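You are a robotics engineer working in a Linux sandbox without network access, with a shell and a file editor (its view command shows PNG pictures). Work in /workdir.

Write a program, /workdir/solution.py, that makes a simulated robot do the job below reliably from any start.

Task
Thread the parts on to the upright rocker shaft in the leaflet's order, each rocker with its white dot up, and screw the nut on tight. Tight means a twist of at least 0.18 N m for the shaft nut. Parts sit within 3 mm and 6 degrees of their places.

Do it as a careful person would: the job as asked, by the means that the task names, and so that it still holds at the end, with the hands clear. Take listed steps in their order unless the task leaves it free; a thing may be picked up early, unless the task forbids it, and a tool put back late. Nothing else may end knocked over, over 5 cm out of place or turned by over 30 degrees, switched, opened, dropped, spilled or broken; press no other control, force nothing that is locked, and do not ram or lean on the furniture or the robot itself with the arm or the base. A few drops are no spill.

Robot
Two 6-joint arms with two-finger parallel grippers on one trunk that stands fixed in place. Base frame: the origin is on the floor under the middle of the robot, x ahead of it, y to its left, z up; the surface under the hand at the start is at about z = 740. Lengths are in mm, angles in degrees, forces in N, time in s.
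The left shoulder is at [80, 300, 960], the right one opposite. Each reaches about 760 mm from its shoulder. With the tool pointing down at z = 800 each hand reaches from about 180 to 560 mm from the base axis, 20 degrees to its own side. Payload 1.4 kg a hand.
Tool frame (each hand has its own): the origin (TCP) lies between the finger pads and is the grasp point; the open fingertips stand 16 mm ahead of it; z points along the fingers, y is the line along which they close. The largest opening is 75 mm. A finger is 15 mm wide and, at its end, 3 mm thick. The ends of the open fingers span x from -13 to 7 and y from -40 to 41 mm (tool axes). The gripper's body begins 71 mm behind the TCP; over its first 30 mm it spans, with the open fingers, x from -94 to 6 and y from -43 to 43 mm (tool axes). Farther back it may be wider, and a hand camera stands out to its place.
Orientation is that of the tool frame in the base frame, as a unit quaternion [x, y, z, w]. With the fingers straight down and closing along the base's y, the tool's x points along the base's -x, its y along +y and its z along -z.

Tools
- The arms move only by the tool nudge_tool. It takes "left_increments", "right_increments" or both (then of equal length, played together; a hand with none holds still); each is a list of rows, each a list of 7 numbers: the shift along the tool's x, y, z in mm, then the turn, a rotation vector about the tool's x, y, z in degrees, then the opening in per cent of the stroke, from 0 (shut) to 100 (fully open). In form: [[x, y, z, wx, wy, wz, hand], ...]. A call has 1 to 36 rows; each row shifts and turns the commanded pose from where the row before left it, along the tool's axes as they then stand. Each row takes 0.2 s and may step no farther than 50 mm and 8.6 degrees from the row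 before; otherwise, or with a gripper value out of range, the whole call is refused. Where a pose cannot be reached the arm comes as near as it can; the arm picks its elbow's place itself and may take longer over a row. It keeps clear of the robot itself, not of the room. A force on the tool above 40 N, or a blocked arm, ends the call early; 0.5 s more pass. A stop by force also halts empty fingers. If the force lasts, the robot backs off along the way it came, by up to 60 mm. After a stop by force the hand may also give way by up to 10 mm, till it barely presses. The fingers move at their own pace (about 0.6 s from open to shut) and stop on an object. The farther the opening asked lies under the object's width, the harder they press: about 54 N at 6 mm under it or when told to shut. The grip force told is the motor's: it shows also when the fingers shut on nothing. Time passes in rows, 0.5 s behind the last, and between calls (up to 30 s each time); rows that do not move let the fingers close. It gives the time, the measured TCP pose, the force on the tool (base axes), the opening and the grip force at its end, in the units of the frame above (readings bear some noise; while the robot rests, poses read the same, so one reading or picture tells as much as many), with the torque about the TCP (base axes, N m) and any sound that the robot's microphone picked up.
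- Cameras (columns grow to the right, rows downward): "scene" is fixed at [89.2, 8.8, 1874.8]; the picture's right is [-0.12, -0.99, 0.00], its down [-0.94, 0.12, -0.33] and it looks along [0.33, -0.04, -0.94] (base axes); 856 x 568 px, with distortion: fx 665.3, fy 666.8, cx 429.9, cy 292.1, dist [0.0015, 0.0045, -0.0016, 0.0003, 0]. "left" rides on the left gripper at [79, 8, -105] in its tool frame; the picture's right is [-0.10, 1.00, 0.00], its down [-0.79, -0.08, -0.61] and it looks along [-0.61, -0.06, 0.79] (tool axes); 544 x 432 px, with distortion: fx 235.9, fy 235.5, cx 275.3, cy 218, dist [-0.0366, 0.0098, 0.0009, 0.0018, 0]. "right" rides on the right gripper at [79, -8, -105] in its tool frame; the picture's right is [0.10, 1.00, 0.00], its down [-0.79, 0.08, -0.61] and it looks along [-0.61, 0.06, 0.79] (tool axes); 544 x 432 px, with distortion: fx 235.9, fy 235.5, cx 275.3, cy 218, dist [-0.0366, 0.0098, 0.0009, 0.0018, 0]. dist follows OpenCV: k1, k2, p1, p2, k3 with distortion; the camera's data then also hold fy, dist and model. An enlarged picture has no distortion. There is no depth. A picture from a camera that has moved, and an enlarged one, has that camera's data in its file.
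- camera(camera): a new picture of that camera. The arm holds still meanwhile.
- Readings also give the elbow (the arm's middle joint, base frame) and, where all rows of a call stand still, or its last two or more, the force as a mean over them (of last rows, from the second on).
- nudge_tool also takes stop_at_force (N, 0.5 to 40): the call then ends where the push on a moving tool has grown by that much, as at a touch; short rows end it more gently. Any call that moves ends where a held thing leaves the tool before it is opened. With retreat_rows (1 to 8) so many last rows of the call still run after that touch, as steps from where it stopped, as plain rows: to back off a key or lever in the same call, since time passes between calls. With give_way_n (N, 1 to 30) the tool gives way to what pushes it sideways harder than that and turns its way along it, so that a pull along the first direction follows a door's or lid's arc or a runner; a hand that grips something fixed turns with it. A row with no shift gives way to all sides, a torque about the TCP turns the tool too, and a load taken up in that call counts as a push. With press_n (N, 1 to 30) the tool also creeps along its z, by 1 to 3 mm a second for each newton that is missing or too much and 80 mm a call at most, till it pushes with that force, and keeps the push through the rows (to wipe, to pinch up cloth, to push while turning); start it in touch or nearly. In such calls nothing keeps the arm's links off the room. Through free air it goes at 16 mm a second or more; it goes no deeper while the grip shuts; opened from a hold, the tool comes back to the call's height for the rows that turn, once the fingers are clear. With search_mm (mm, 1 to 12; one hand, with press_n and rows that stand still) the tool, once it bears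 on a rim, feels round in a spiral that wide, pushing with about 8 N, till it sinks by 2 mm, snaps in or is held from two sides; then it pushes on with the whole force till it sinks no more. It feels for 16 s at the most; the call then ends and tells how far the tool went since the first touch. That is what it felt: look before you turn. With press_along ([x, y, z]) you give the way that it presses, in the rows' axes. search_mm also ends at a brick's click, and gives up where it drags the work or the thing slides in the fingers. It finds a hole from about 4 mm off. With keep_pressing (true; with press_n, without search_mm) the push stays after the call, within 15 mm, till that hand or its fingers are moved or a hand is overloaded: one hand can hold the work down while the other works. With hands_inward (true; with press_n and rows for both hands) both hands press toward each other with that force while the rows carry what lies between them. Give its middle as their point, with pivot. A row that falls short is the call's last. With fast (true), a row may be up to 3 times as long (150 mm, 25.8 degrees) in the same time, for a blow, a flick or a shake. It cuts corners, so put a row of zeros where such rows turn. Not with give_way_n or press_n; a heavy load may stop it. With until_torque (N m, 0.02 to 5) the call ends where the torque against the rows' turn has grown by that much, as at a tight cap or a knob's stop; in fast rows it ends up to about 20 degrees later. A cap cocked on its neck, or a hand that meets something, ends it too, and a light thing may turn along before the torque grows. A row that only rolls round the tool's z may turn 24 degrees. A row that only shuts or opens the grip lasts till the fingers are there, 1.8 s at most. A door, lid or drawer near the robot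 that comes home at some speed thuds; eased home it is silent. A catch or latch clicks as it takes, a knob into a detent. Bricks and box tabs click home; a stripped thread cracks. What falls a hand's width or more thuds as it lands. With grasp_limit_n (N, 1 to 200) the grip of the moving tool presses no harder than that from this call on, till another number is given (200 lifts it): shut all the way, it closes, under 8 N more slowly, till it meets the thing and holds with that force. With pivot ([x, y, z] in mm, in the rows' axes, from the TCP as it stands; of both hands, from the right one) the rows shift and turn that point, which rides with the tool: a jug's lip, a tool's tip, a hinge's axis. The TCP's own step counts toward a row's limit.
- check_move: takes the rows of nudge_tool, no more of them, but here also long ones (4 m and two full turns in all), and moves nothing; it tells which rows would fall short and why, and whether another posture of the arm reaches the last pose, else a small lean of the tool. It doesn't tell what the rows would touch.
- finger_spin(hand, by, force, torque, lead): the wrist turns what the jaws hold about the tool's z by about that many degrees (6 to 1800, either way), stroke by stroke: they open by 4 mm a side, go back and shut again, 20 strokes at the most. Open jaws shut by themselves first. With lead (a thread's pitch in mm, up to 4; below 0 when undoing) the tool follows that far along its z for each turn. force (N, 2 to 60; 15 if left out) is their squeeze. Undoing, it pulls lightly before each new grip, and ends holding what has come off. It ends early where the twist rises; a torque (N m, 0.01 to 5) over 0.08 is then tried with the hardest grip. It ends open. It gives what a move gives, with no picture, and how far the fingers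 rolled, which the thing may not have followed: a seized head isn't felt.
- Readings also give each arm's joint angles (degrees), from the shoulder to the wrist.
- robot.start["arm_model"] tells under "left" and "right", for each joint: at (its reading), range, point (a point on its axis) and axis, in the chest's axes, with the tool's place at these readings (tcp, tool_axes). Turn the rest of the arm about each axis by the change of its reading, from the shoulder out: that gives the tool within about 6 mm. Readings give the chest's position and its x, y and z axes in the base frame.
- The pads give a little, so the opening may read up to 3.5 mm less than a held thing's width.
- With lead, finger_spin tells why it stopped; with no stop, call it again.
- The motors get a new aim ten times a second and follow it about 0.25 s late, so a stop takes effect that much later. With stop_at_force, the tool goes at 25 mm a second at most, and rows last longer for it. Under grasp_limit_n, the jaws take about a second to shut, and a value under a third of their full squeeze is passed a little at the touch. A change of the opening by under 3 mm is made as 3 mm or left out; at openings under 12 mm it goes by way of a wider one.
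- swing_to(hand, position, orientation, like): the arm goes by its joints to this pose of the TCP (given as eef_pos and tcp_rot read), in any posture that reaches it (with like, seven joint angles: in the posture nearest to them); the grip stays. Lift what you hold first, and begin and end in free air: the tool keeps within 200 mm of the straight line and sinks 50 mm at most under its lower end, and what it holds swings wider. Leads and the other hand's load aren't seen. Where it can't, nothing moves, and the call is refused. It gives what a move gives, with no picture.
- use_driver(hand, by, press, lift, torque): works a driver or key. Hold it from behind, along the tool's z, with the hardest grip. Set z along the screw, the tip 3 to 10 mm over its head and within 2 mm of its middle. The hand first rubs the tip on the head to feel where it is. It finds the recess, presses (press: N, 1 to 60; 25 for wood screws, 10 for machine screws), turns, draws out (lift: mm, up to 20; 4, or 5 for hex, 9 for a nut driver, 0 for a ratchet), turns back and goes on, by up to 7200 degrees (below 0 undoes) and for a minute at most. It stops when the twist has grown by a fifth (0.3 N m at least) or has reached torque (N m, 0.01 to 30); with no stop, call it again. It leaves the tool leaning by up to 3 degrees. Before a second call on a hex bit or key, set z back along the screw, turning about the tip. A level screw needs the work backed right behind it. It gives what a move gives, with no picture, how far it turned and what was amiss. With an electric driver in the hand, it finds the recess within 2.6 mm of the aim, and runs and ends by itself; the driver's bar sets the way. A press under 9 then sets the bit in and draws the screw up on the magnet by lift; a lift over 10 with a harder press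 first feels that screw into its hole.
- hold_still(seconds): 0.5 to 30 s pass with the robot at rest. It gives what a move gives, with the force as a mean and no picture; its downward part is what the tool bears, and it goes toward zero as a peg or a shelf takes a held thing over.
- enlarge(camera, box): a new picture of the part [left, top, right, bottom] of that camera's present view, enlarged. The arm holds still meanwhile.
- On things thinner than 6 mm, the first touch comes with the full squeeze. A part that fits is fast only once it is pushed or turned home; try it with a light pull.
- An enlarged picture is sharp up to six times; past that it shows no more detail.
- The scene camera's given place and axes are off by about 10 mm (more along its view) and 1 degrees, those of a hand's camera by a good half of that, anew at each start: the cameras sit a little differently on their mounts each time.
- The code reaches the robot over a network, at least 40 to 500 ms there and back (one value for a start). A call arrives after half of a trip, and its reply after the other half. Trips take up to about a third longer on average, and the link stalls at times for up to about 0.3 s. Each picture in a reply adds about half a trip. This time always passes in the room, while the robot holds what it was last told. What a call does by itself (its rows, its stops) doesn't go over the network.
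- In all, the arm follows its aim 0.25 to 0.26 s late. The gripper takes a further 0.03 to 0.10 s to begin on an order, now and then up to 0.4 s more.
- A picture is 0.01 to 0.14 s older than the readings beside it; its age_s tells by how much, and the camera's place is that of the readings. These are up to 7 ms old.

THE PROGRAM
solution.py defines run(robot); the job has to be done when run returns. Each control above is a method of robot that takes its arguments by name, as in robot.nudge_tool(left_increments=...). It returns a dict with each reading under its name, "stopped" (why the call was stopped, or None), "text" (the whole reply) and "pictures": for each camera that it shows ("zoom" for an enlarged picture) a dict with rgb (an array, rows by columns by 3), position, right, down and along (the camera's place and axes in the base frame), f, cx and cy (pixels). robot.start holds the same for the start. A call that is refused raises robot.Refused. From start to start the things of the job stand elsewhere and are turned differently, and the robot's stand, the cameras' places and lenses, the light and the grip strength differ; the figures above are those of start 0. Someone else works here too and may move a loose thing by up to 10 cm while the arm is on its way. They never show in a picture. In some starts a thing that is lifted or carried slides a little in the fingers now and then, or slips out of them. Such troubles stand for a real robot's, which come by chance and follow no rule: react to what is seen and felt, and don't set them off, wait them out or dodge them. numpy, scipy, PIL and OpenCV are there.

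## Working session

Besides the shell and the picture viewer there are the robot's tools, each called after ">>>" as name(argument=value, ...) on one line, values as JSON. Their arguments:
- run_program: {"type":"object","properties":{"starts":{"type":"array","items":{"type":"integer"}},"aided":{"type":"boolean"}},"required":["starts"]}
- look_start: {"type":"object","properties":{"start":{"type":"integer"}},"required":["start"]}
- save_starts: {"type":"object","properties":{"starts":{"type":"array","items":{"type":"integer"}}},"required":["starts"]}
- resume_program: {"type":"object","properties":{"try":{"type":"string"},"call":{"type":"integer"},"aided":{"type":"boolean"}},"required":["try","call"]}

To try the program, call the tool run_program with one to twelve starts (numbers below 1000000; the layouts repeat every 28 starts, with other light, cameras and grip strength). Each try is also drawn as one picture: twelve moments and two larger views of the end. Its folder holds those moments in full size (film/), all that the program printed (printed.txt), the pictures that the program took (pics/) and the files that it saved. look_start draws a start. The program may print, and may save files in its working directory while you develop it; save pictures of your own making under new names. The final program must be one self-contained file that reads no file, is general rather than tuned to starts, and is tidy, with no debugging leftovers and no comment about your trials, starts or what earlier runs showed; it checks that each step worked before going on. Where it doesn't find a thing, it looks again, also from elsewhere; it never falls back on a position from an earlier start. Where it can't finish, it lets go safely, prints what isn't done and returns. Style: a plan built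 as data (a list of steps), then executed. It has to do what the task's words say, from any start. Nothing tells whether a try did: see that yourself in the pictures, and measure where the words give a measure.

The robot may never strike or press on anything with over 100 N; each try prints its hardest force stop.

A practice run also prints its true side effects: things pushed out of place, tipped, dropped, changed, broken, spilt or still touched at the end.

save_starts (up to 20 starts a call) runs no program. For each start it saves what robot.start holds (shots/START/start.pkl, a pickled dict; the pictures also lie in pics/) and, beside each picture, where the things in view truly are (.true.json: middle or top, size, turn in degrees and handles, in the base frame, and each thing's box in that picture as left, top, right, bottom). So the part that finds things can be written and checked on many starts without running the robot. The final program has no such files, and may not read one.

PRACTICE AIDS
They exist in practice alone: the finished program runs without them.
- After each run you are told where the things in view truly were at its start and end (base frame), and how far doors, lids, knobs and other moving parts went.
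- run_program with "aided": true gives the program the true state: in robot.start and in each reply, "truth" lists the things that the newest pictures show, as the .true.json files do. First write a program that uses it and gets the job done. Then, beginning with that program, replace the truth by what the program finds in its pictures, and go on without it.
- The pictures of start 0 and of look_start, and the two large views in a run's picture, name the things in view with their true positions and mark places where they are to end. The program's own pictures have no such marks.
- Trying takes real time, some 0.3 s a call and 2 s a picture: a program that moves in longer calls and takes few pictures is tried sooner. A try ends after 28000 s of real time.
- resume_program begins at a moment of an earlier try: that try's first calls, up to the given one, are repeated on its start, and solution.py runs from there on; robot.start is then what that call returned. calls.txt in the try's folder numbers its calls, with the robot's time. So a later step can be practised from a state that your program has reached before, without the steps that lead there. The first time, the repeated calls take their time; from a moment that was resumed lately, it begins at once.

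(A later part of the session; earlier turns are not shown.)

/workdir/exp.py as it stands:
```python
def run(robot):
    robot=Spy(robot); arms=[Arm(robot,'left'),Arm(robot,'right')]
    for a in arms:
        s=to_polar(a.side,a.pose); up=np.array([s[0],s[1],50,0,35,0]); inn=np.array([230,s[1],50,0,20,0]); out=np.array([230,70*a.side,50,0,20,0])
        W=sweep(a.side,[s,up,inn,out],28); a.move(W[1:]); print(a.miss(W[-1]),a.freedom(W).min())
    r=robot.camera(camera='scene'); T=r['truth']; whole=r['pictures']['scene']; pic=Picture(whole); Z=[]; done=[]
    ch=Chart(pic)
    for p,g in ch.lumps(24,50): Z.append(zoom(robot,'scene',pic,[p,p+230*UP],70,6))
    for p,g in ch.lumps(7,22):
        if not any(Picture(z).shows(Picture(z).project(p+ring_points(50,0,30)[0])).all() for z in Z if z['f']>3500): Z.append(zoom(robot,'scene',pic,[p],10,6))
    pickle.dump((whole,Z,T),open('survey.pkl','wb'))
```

View /workdir/runs/014_start2/film.png

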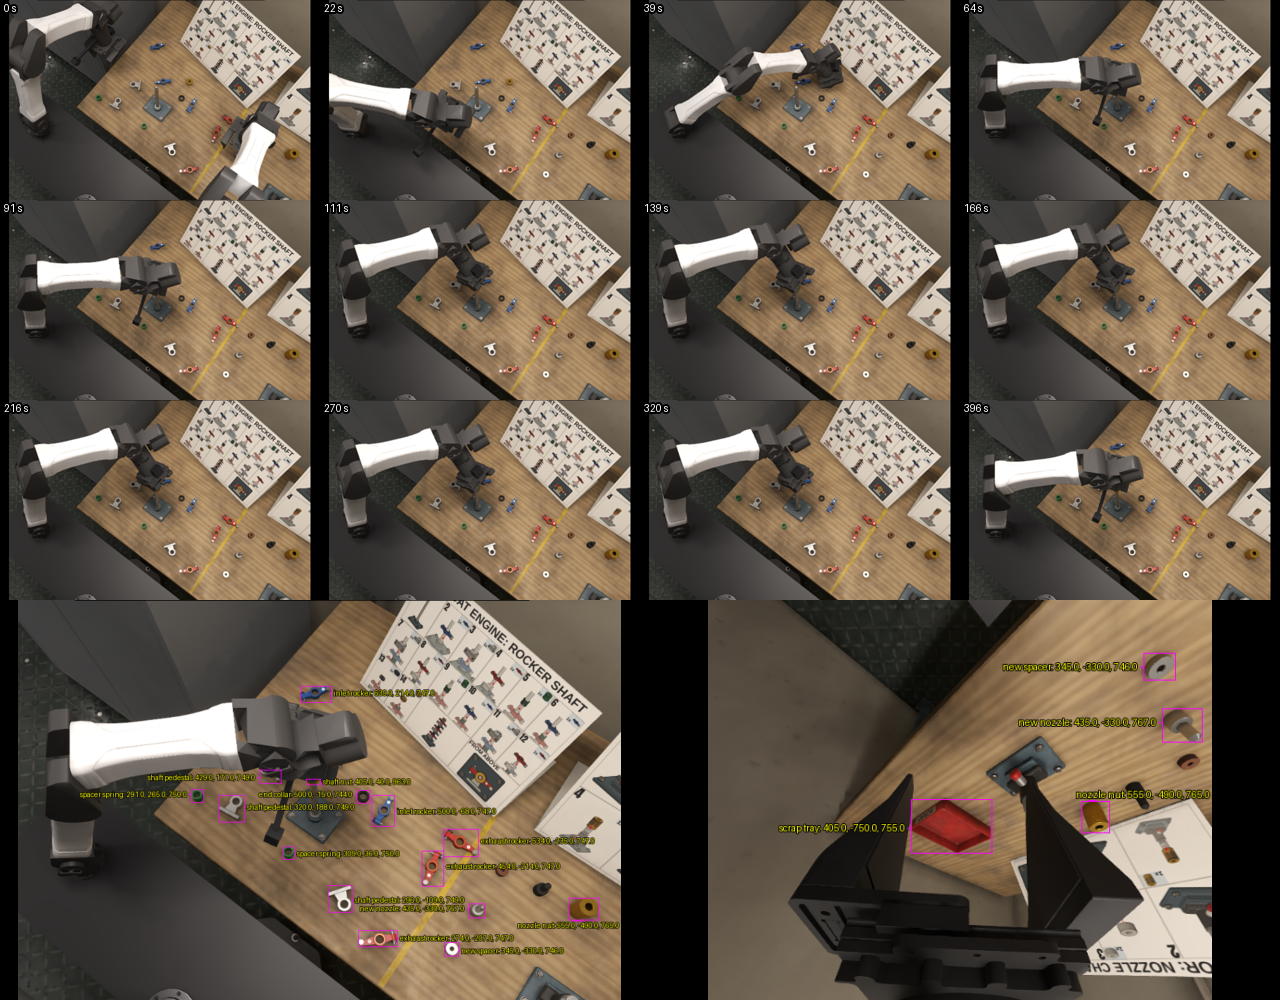

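```bash
cd /workdir && ls && cat build.sh && wc -l src/* && cat src/a_geom.py src/b_shapes.py
```

```text
C2.pkl
W.pkl
__pycache__
base0.py
build.sh
dbg.py
dev.py
exp.py
exp_nut.py
exp_thread.py
kin0.py
kin_12.pkl
kin_14.pkl
kin_2.pkl
kinres.pkl
lib0.py
meas.py
meas2.py
mk.py
mont.py
o1.txt
o2.txt
pics
runs
shots
solution.py
src
start0
t1.py
t10.py
t11.py
t12.py
t13.py
t14.py
t15.py
t16.py
t17.py
t18.py
t19.py
t2.py
t20.py
t21.py
t22.py
t3.py
t4.py
t5.py
t6.py
t7.py
t8.py
t9.py
tune.py
view
#!/bin/bash
cd /workdir; if [ "$1" = exp ]; then cat src/[a-y]_*.py dbg.py exp.py > solution.py; elif [ "$1" = dbg ]; then cat src/[a-y]_*.py dbg.py dbg2.py > solution.py; else cat src/[a-y]_*.py > solution.py; fi; python3 -m py_compile solution.py
   76 src/a_geom.py
  160 src/b_shapes.py
  176 src/c_fit.py
   59 src/d_reach.py
   77 src/e_room.py
  224 src/f_arm.py
   53 src/g_chart.py
   74 src/h_kinds.py
  899 total
import functools
import itertools
from collections import namedtuple

import cv2
import numpy as np
from scipy import ndimage
from scipy.optimize import least_squares
from scipy.spatial import ConvexHull, cKDTree
from scipy.spatial.transform import Rotation

UP = np.array([0.0, 0.0, 1.0])


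# ---------------------------------------------------------------- poses

def turn(vector):
    """Rotation matrix of a rotation vector in degrees."""
    return cv2.Rodrigues(np.radians(np.asarray(vector, float)))[0]


def turn_vector(matrix):
    return Rotation.from_matrix(matrix[:3, :3]).as_rotvec(degrees=True)


def pose(place=(0, 0, 0), axes=np.eye(3)):
    result = np.eye(4)
    result[:3, :3], result[:3, 3] = axes, place
    return result


def level(place, yaw=0.0):
    return pose(place, turn([0, 0, yaw]))


def inverse(frame):
    return pose(-frame[:3, :3].T @ frame[:3, 3], frame[:3, :3].T)


def carry(frame, points):
    return np.asarray(points, float) @ frame[:3, :3].T + frame[:3, 3]


def moved(frame, shift=(0, 0, 0), spin=(0, 0, 0)):
    """The frame shifted, and turned about its own origin, both in the outer axes."""
    return pose(frame[:3, 3] + shift, turn(spin) @ frame[:3, :3])


def difference(frame, origin):
    """The shift and turn that take the origin to the frame."""
    return np.r_[frame[:3, 3] - origin[:3, 3], turn_vector(frame @ inverse(origin))]


def spread(*deviations):
    return np.diag(np.maximum(deviations, 1e-2) ** 2)


def yaw_of(frame):
    return np.degrees(np.arctan2(frame[1, 0], frame[0, 0]))


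def tilt_of(frame):
    return np.degrees(np.arccos(np.clip(frame[2, 2], -1, 1)))


def wrap(angle):
    return (angle + 180.0) % 360.0 - 180.0


def unit(vectors):
    return vectors / (np.linalg.norm(vectors, axis=-1, keepdims=True) + 1e-12)


def norm(vectors):
    return np.linalg.norm(vectors, axis=-1)


# ---------------------------------------------------------------- shapes

def line_points(a, b, pitch):
    count = max(1, int(round(norm(b - a) / pitch)))
    share = (np.arange(count)[:, None] + 0.5) / count
    return a + share * (b - a), np.tile(unit(b - a), (count, 1))


def ring_points(radius, height, pitch):
    angle = np.linspace(0, 2 * np.pi, max(10, int(2 * np.pi * radius / pitch)), endpoint=False)
    c, s = np.cos(angle), np.sin(angle)
    return np.c_[radius * c, radius * s, np.full_like(c, height)], np.c_[-s, c, 0 * c]


class Turned:
    """A solid of revolution about its z; outer and inner are lists of (radius, height)."""

    def __init__(self, outer, inner=None, frame=np.eye(4), rims=None):
        self.outer = np.array(outer, float)
        self.inner = None if inner is None else np.array(inner, float)
        self.frame = frame
        self.rims = list(outer) + list(inner or []) if rims is None else rims

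    def edges(self, eye, pitch):
        found = [ring_points(r, h, pitch) for r, h in self.rims]
        away, bearing = np.hypot(eye[0], eye[1]), np.arctan2(eye[1], eye[0])
        for (r0, h0), (r1, h1) in zip(self.outer, self.outer[1:]):
            cosine = (r0 + (r1 - r0) / (h1 - h0) * (eye[2] - h0)) / (away + 1e-9)
            if abs(cosine) < 1 and h1 - h0 > 1.5:
                for angle in bearing + np.arccos(cosine) * np.array([1, -1]):
                    c, s = np.cos(angle), np.sin(angle)
                    found.append(line_points(np.array([r0 * c, r0 * s, h0]), np.array([r1 * c, r1 * s, h1]), pitch))
        return found

    def holds(self, points):
        radius, height = np.hypot(points[..., 0], points[..., 1]), points[..., 2]
        inside = (height > self.outer[0, 1] + 0.05) & (height < self.outer[-1, 1] - 0.05)
        inside &= radius < np.interp(height, self.outer[:, 1], self.outer[:, 0]) - 0.1
        if self.inner is not None:
            inside &= radius > np.interp(height, self.inner[:, 1], self.inner[:, 0]) + 0.1
        return inside


class Block:
    """The convex hull of some corners."""

    def __init__(self, corners, frame=np.eye(4), drawn=True):
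        self.corners, self.frame = np.array(corners, float), frame
        hull = ConvexHull(self.corners)
        self.planes = np.unique(hull.equations.round(5), axis=0)
        self.creases = [self.corners[np.delete(hull.simplices[i], k)]
                        for i, others in enumerate(hull.neighbors) for k, j in enumerate(others)
                        if drawn and i < j and hull.equations[i, :3] @ hull.equations[j, :3] < 0.95]

    def edges(self, eye, pitch):
        return [line_points(a, b, pitch) for a, b in self.creases if norm(b - a) > 2.5]

    def holds(self, points):
        return (points @ self.planes[:, :3].T + self.planes[:, 3]).max(-1) < -0.05


class Spot:
    """A painted circle in its xy plane."""

    def __init__(self, radius, frame):
        self.radius, self.frame = radius, frame

    def edges(self, eye, pitch):
        return [ring_points(self.radius, 0.0, pitch)]

    def holds(self, points):
        return np.zeros(points.shape[:-1], bool)


def prism(outline, low, high, **options):
    return Block([(x, y, z) for x, y in outline for z in (low, high)], **options)


def bevelled(half, bevel, frame):
    """A box with all its edges bevelled."""
    return Block([sign * (np.array(half) - bevel * (1 - np.eye(3)[axis]))
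                  for sign in np.array(list(itertools.product((1, -1), repeat=3))) for axis in range(3)], frame)


def bush(radius, height, bevel, lead, rims=None):
    return Turned([(radius - bevel, 0), (radius, bevel), (radius, height - bevel), (radius - bevel, height)],
                  [(7.4 + lead, 0), (7.4, lead), (7.4, height - lead), (7.4 + lead, height)], rims=rims)


def rocker(nose):
    across = pose((-27, 0, 7), turn([-90, 0, 0]))
    return [bush(12.5, 14, 0.5, 1.0, [(12.5, 0.5), (12.5, 13.5), (7.4, 13), (7.4, 1), (8.5, 14), (9.7, 14)]),
            prism([(8, 7.7), (nose + 2.2, 5), (nose + 2.2, -2.1), (8, -7.8)], 2, 12),
            prism([(-8, 8), (-27, 3.6), (-27, -3.6), (-8, -8)], 2, 12),
            Turned([(5.3, 0.55), (5.3, 13.45)], frame=pose((nose, -0.5, 0))),
            Spot(3.6, pose((12 + nose * 0.22, 0.4, 12.05))),
            Turned([(6.1, -5.4), (6.1, 5.4)], frame=across),
            Turned([(4.9, 5.4), (4.9, 10)], frame=across, rims=[(4.9, 10)]),
            Turned([(2.8, -12.4), (2.8, 13.3)], frame=across)]


def pedestal():
    holes = [Spot(3.35, pose((x, y, 9), turn([90, 0, 0]))) for x in (-18, 18) for y in (-23.9, -32.1)]
    return [bush(13.6, 18, 0.6, 1.0, [(13.6, 0.6), (13, 18), (13.6, 17.4), (7.4, 1), (7.4, 17), (8.4, 18)]),
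            prism([(9, -10), (12, -24), (-12, -24), (-9, -10)], 0, 18),
            bevelled((24, 4, 9), 1.0, pose((0, -28, 9)))] + holes


def spring():
    return [Turned([(10.65, 0.4), (10.65, 19.5)], [(7.5, 0.4), (7.5, 19.5)])]


def collar():
    return [Turned([(12.9, 0.2), (12.9, 7.8)], [(7.5, 0.2), (7.5, 7.8)])]


def nut():
    return [Turned([(10.25, 0), (10.25, 4), (14.3, 4.05), (14.3, 12.7), (13.6, 14)], [(5.4, 0), (5.4, 13.5)],
                   rims=[(10.25, 0), (14.3, 4.05), (13.6, 14), (5.4, 13.5), (5.4, 0)])]


SEAT, SHOULDER, TIP = 30.0, 213.7, 230.7


def plate():
    bolts = [Turned([(5.8, 10.3), (5.8, 15.7), (2.8, 15.8), (2.8, 18.5)], frame=pose((x, y, 0)),
                    rims=[(5.8, 10.3), (5.8, 15.7), (2.8, 18.5)]) for x in (-38.9, 38.9) for y in (-28.9, 28.9)]
    slab = Block([(x * (49.8 - inset), y * (39.8 - inset), z) for x in (1, -1) for y in (1, -1)
                  for inset, z in ((0, 0.5), (0, 7.5), (2.5, 10.3))])
    return [slab, Turned([(16.85, 10.3), (16.85, 23.5)]), Turned([(11.7, 23.5), (11.7, 29.6)])] + bolts


def shaft(start=SEAT):
    return [Turned([(6.92, start), (6.92, SHOULDER), (4.7, SHOULDER + 2.4), (4.7, TIP - 2.5), (3.7, TIP)],
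                   rims=[(6.92, SHOULDER), (3.7, TIP)])]


def placed(shape, frame):
    """The solids of a shape as (solid, frame) pairs."""
    return [(solid, frame @ solid.frame) for solid in shape]


def outline(solids, eye, pitch, screens=()):
    """Points and tangents on those edges of the solids that can be seen from the eye."""
    points, tangents = [], []
    for solid, frame in solids:
        for p, t in solid.edges(carry(inverse(frame), eye), pitch):
            points.append(carry(frame, p))
            tangents.append(t @ frame[:3, :3].T)
    points, tangents = np.vstack(points), np.vstack(tangents)
    steps = np.r_[0.4, 0.8, 1.4, 2.2, 3.2, np.arange(4.5, 30, 2), np.arange(32, 90, 5)]
    for solid, frame in list(solids) + list(screens):
        back = inverse(frame)
        start = carry(back, points)
        way = unit(carry(back, eye) - start)
        seen = ~solid.holds(start[:, None] + steps[:, None] * way[:, None]).any(1)
        points, tangents = points[seen], tangents[seen]
    return points, tangents
```

```bash
cd /workdir && cat src/c_fit.py src/d_reach.py src/e_room.py
```

```text
# ---------------------------------------------------------------- fitting shapes to pictures

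Fit = namedtuple("Fit", "frame quality doubt")     # quality: the share of the outline that lies on edges


class Picture:
    """A picture without distortion, and the pose of its camera."""

    def __init__(self, shot, frame=None):
        self.rgb = np.ascontiguousarray(shot["rgb"])
        self.f, self.middle = shot["f"], np.array([shot["cx"], shot["cy"]], float)
        if shot.get("dist") is not None:
            given = np.array([[self.f, 0, shot["cx"]], [0, shot.get("fy", self.f), shot["cy"]], [0, 0, 1]])
            square = given.copy()
            square[1, 1] = self.f
            maps = cv2.initUndistortRectifyMap(given, np.array(shot["dist"], float), None, square,
                                               self.rgb.shape[1::-1], cv2.CV_32FC1)
            self.rgb = cv2.remap(self.rgb, *maps, cv2.INTER_CUBIC, borderMode=cv2.BORDER_REPLICATE)
        self.frame = camera_pose(shot) if frame is None else frame
        self.size = np.array(self.rgb.shape[1::-1])
        self.hidden = np.zeros(self.rgb.shape[:2], np.uint8)
        self._slopes = {}

    def project(self, points):
        local = carry(inverse(self.frame), points)
        return self.f * local[..., :2] / np.maximum(local[..., 2:], 1.0) + self.middle

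    def shows(self, pixels, border=2):
        cells = np.clip(pixels, 0, self.size - 1).astype(int)
        inside = ((pixels >= border) & (pixels <= self.size - 1 - border)).all(-1)
        return inside & (self.hidden[cells[..., 1], cells[..., 0]] == 0)

    def hide(self, corners):
        """Leaves out what lies behind the convex hull of these corners."""
        pixels = np.clip(self.project(corners), -20000, 20000).astype(np.int32)
        cv2.fillConvexPoly(self.hidden, cv2.convexHull(pixels), 1)

    def scale(self, point):
        """Pixels to the millimetre at a point."""
        return self.f / max(carry(inverse(self.frame), point)[2], 20.0)

    def normals(self, points, tangents):
        pixels = self.project(points)
        along = unit(self.project(points + 0.1 * tangents) - pixels)
        return pixels, np.c_[-along[:, 1], along[:, 0]]

    def slopes(self, blur, shrink=1):
        """The colour structure tensor (xx, xy, yy), relative to the local brightness."""
        if (blur, shrink) not in self._slopes:
            image = cv2.GaussianBlur(self.rgb.astype(np.float32), (0, 0), blur * shrink)[::shrink, ::shrink]
            light = cv2.GaussianBlur(image.mean(2), (0, 0), 6)[..., None] + 15
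            gx, gy = (cv2.Scharr(image, -1, dx, 1 - dx) / (32 * light) for dx in (1, 0))
            self._slopes[blur, shrink] = np.dstack([(gx * gx).sum(2), (gx * gy).sum(2), (gy * gy).sum(2)])
        return self._slopes[blur, shrink]

    def grain(self, blur, shrink=1):
        """Edge directions as doubled angles, of length one where an edge is distinct."""
        xx, xy, yy = self.slopes(blur, shrink).transpose(2, 0, 1)
        floor = 3 * np.median(xx + yy) + 0.012 ** 2
        return np.dstack([xx - yy, 2 * xy]) / (xx + yy + floor)[..., None]


def camera_pose(shot):
    axes = np.array([shot["right"], shot["down"], shot["along"]], float).T
    return pose(shot["position"], Rotation.from_matrix(axes).as_matrix())


def sample(image, pixels):
    flat = pixels.reshape(-1, 1, 2).astype(np.float32)
    parts = [cv2.remap(image, flat[i:i + 30000], None, cv2.INTER_LINEAR) for i in range(0, len(flat), 30000)]
    return np.concatenate(parts).reshape(pixels.shape[:-1] + image.shape[2:])


def doubled(normals):
    return np.c_[normals[:, 0] ** 2 - normals[:, 1] ** 2, 2 * normals[:, 0] * normals[:, 1]].astype(np.float32)


def search(picture, solids, guesses, reach, screens=(), detail=2.0, pitch=1.5, keep=1):
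    """Slides each guessed pose up to reach mm across the picture; gives the best (score, pose) pairs."""
    eye = picture.frame[:3, 3]
    scale = picture.scale(guesses[0][:3, 3])
    shrink = max(1, int(round(scale / detail)))
    span = int(np.ceil(reach * scale / shrink))
    field = picture.grain(0.8, shrink) * (picture.hidden[::shrink, ::shrink, None] == 0)
    field = np.pad(field, ((2 * span + 1,) * 2,) * 2 + ((0, 0),))
    limit = np.array(field.shape[1::-1]) - 2 * span - 1
    results, known = [], {}
    for guess in guesses:
        key = tuple((carry(inverse(guess), eye) / norm(eye - guess[:3, 3]) * 6).round())
        if key not in known:
            known[key] = outline(solids, carry(inverse(guess), eye), pitch,
                                 [(s, inverse(guess) @ f) for s, f in screens])
        points, tangents = known[key]
        pixels, normals = picture.normals(carry(guess, points), tangents @ guess[:3, :3].T)
        corners = np.round(pixels / shrink).astype(int) + span + 1
        usable = ((corners >= 0) & (corners <= limit)).all(1)
        total = np.zeros((2 * span + 1,) * 2, np.float32)
        for (u, v), weight in zip(corners[usable], doubled(normals)[usable]):
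            total += field[v:v + 2 * span + 1, u:u + 2 * span + 1] @ weight
        v, u = np.unravel_index(total.argmax(), total.shape)
        shift = np.array([u - span, v - span, 0]) * shrink / picture.scale(guess[:3, 3])
        count = max(picture.shows(pixels).sum(), 0.5 * len(points), 1)
        results.append((total.max() / count, moved(guess, picture.frame[:3, :3] @ shift)))
    return sorted(results, key=lambda result: -result[0])[:keep]


def nearest_edges(picture, pixels, normals, reach):
    """For each pixel the offset along its normal to the likeliest edge, and how distinct that is."""
    offsets = np.arange(-reach - 0.5, reach + 0.6, 0.5)
    tensor = sample(picture.slopes(0.8), pixels[:, None] + offsets[:, None] * normals[:, None])
    nx, ny = normals[:, :1], normals[:, 1:]
    across = np.maximum(tensor[..., 0] * nx * nx + 2 * tensor[..., 1] * nx * ny + tensor[..., 2] * ny * ny, 0)
    whole = tensor[..., 0] + tensor[..., 2]
    strength = np.sqrt(across)
    distinct = np.clip(2 * across - whole, 0, None) / (whole + 0.03 ** 2)
    peak = (strength[:, 1:-1] >= strength[:, :-2]) & (strength[:, 1:-1] > strength[:, 2:])
    merit = peak * distinct[:, 1:-1] * strength[:, 1:-1] ** 0.3 * np.exp(-(offsets[1:-1] / reach) ** 2 * 1.5)
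    best, rows = merit.argmax(1) + 1, np.arange(len(pixels))
    window = np.clip(best[:, None] + np.arange(-2, 3), 0, len(offsets) - 1)
    mass = np.clip(strength[rows[:, None], window] - 0.6 * strength[rows, best, None], 0, None) + 1e-9
    return (mass * offsets[window]).sum(1) / mass.sum(1), distinct[rows, best] * (merit.max(1) > 0)


def least_doubt(picture, frame):
    """What one picture leaves open however sharp it is; that is most along the line of sight."""
    sight = 0.008 * np.r_[frame[:3, 3] - picture.frame[:3, 3], 0, 0, 0]
    return spread(0.25, 0.25, 0.25, 0.3, 0.3, 0.3) + np.outer(sight, sight)


def refine(pictures, solids, start, doubt, screens=(), prior=None, pitch=1.0, reaches=(5, 4, 3, 2.5, 2, 2, 2)):
    """Draws a pose on to the edges in the pictures; doubt is the prior's covariance (3 shifts, 3 turns)."""
    frame, prior = start, start if prior is None else prior
    stiffness = np.linalg.inv(doubt)
    for number, reach in enumerate(reaches):
        if number in (0, 3):
            seen = [outline(solids, carry(inverse(frame), p.frame[:3, 3]), pitch,
                            [(s, inverse(frame) @ f) for s, f in screens]) for p in pictures]
        matrix = stiffness.copy()
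        pull = stiffness @ difference(prior, frame)
        hits = count = 0
        for picture, (points, tangents) in zip(pictures, seen):
            points = carry(frame, points)
            pixels, normals = picture.normals(points, tangents @ frame[:3, :3].T)
            inside = picture.shows(pixels, reach + 1)
            if not inside.any():
                continue
            points, pixels, normals = points[inside], pixels[inside], normals[inside]
            offset, distinct = nearest_edges(picture, pixels, normals, reach)
            local = carry(inverse(picture.frame), points)
            rate = np.c_[normals, -(normals * local[:, :2]).sum(1) / local[:, 2]] * picture.f / local[:, 2:]
            rate = rate @ picture.frame[:3, :3].T
            rate = np.c_[rate, np.radians(np.cross(points - frame[:3, 3], rate))]
            weight = distinct / (1 + (offset / (0.4 * reach)) ** 2) / 2.0 ** 2
            known = (rate.T * weight) @ rate
            soften = np.linalg.inv(np.eye(6) + known @ least_doubt(picture, frame))
            matrix += soften @ known
            pull += soften @ (rate.T * weight) @ offset
            hits += (np.minimum(2 * distinct, 1) * (np.abs(offset) < 1.3)).sum()
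            count += len(offset)
        step = np.linalg.solve(matrix, pull)
        frame = moved(frame, step[:3], step[3:])
    return Fit(frame, hits / max(count, 30), np.linalg.inv(matrix))



def locate(picture, solids, prior, doubt, screens=(), tries=24, pitch=1.0):
    """The best fit of a thing that is expected near the prior pose."""
    draws = np.random.default_rng(0).multivariate_normal(np.zeros(6), doubt, tries)
    draws[0] = 0
    view = unit(prior[:3, 3] - picture.frame[:3, 3])
    guesses = [moved(prior, view * (draw[:3] @ view), draw[3:]) for draw in draws]
    reach = 2 + 3 * np.sqrt(np.linalg.eigvalsh(doubt[:3, :3]).max())
    starts = [frame for _, frame in search(picture, solids, guesses, reach, screens, pitch=1.5 * pitch, keep=3)]
    return max((refine([picture], solids, start, doubt, screens, prior, pitch) for start in starts),
               key=lambda fit: fit.quality)


# ---------------------------------------------------------------- reach

SIDES = {"left": 1, "right": -1}
UPPER_ARM, FOREARM, WRIST_DROP = 264.0, 252.3, 74.0
WRIST = np.array([-43.9, 0.0, -166.2])
JOINT_LOW = np.array([-140, -80, 32, -82, 12, -112])
JOINT_HIGH = np.array([140, 110, 165, 82, 168, 112])


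def foot_of(side):
    """Where an arm's first axis meets the height of the shoulders."""
    return np.array([60.0, 300.0 * side, 960.0])


def hand_pose(place, heading, lean):
    """Poses of a hand whose fingers point down and, by the lean, out along the heading."""
    place = np.asarray(place, float)
    heading, lean, _ = np.broadcast_arrays(np.radians(heading), np.radians(lean), place[..., 0])
    ahead = np.stack([np.cos(heading), np.sin(heading), 0 * heading], -1)
    c, s = np.cos(lean)[..., None], np.sin(lean)[..., None]
    result = np.tile(np.eye(4), heading.shape + (1, 1))
    result[..., :3, 0], result[..., :3, 1] = -c * ahead - s * UP, np.cross(UP, ahead)
    result[..., :3, 2], result[..., :3, 3] = s * ahead - c * UP, place
    return result


def posture(side, poses):
    """For tool poses: the six joint angles, and a point on and the direction of each joint's axis."""
    x, z = poses[..., :3, 0], poses[..., :3, 2]
    foot = foot_of(side) + 0 * z
    wrist = poses[..., :3, 3] + poses[..., :3, :3] @ WRIST
    out = unit((wrist - foot) * [1, 1, 0])
    across = np.cross(UP, out)
    tilt_axis = unit(np.cross(z, across))
    knuckle, shoulder = wrist + WRIST_DROP * np.cross(tilt_axis, across), foot + 20 * out

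    def dot(a, b):
        return (a * b).sum(-1)

    def slope(vector):
        return np.arctan2(vector[..., 2], dot(vector, out))

    span = norm(knuckle - shoulder)
    upper, lower = (np.arccos(np.clip((a * a + span ** 2 - b * b) / (2 * a * span), -1, 1))
                    for a, b in ((UPPER_ARM, FOREARM), (FOREARM, UPPER_ARM)))
    rise, fall = slope(knuckle - shoulder) + upper, slope(knuckle - shoulder) - lower
    elbow = shoulder + UPPER_ARM * (np.cos(rise)[..., None] * out + np.sin(rise)[..., None] * UP)
    angles = np.degrees(np.stack([-side * np.arctan2(out[..., 1], out[..., 0]), -rise, rise - fall,
                                  fall - slope(tilt_axis), side * np.arcsin(dot(z, across)),
                                  side * np.arctan2(dot(x, np.cross(z, tilt_axis)), -dot(x, tilt_axis))], -1))
    return (angles + [0, 90, 13.75, 76.2, 90, 0], np.stack([foot, shoulder, elbow, knuckle, wrist, wrist], -2),
            np.stack([UP + 0 * z, across, across, across, tilt_axis, z], -2))


def freedom(angles):
    """Degrees left to the nearest end of a joint's working range."""
    return np.minimum(angles - JOINT_LOW, JOINT_HIGH - angles).min(-1)


# ---------------------------------------------------------------- keeping clear

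FINGER_EDGE = np.array([[5.6, 25.7, -56], [5.2, 7.6, -11.7], [5.2, 2.6, 16], [4.5, 0.1, 15.5], [-5.7, 0, 15.6],
                        [-18.6, 0.1, 1.3], [-48.6, 2.1, -32.1]])


def box(low, high):
    return Block(list(itertools.product(*zip(low, high))), drawn=False)


@functools.lru_cache(None)
def fingers(opening):
    tip = [(5.2, 0, 16), (5.2, 2.6, 16), (-5.7, 0, 16), (-5.7, 2.6, 16)]
    waist = [(x, y, -11.7) for x in (5.2, -30.5) for y in (0, 7.6)]
    root = [(x, y, -58) for x in (5.6, -90) for y in (0, 25.7)]
    return [Block((np.array(corners) + [0, opening / 2, 0]) * [1, sign, 1], drawn=False)
            for sign in (1, -1) for corners in (tip + waist, waist + root)]


PALM = box((-94, -43, -101), (6, 43, -58))
HAND_BODY = [PALM, box((-78, -34, -200), (-10, 34, -100)), box((6, -22, -120), (93, 22, -90))]


def gap_to(block, points):
    return (points @ block.planes[:, :3].T + block.planes[:, 3]).max(-1)


class Room:
    """What the hands keep clear of: the table, balls (x, y, z, radius) and blocks."""

    def __init__(self, balls, blocks):
        self.balls, self.blocks = np.vstack(balls), blocks

    def clearance(self, side, poses, opening, load=()):
        """For each pose of the hand the least gap between the arm, with its load, and the room."""
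        hulls = fingers(round(opening)) + HAND_BODY + list(load)
        centres, radii = self.balls[:, :3], self.balls[:, 3]
        local = np.einsum("nmi,nij->nmj", centres - poses[:, None, :3, 3], poses[:, :3, :3])
        gaps = [(gap_to(hull, local) - radii).min(1) for hull in hulls]
        joints = posture(side, poses)[1]
        links = np.concatenate([joints[:, 2:3] + np.linspace(0, 1, 7)[:, None] * (joints[:, 3:4] - joints[:, 2:3]),
                                joints[:, 4:5]], 1)
        gaps.append((norm(links[:, :, None] - centres) - radii).min((1, 2)) - 48)
        corners = np.vstack([hull.corners for hull in hulls])
        corners = np.einsum("nij,mj->nmi", poses[:, :3, :3], corners) + poses[:, None, :3, 3]
        for block in self.blocks:
            gaps += [gap_to(block, corners).min(1), gap_to(block, links).min(1) - 48]
        return np.min(gaps, 0)


def to_polar(side, frame):
    """A pose as distance, bearing and height from the arm's foot, and heading, lean and roll from that bearing."""
    x, y, z = frame[:3, 3] - foot_of(side)
    bearing = np.degrees(np.arctan2(y, x))
    heading, pitch, roll = Rotation.from_matrix(frame[:3, :3] * [-1, 1, -1]).as_euler("ZYX", degrees=True)
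    return np.array([np.hypot(x, y), bearing, z, wrap(heading - bearing), -pitch, roll])


def from_polar(side, values):
    distance, bearing, z, heading, lean, roll = np.atleast_2d(values).T
    result = np.tile(np.eye(4), (len(z), 1, 1))
    result[:, :3, 3] = foot_of(side) + np.c_[distance * np.cos(np.radians(bearing)),
                                             distance * np.sin(np.radians(bearing)), z]
    axes = Rotation.from_euler("ZYX", np.c_[heading + bearing, -lean, roll], degrees=True).as_matrix()
    result[:, :3, :3] = axes * [-1, 1, -1]
    return result


def sweep(side, stops, pitch):
    """Poses along a way through polar stops, so close that no part of the hand goes much over pitch mm."""
    values = [np.array(stops[:1])]
    for a, b in zip(stops, stops[1:]):
        length = norm((b - a) * [1, np.radians(max(a[0], b[0])), 1, 3.5, 3.5, 3.5])
        values.append(np.linspace(a, b, int(length / pitch) + 2)[1:])
    return from_polar(side, np.vstack(values))
```

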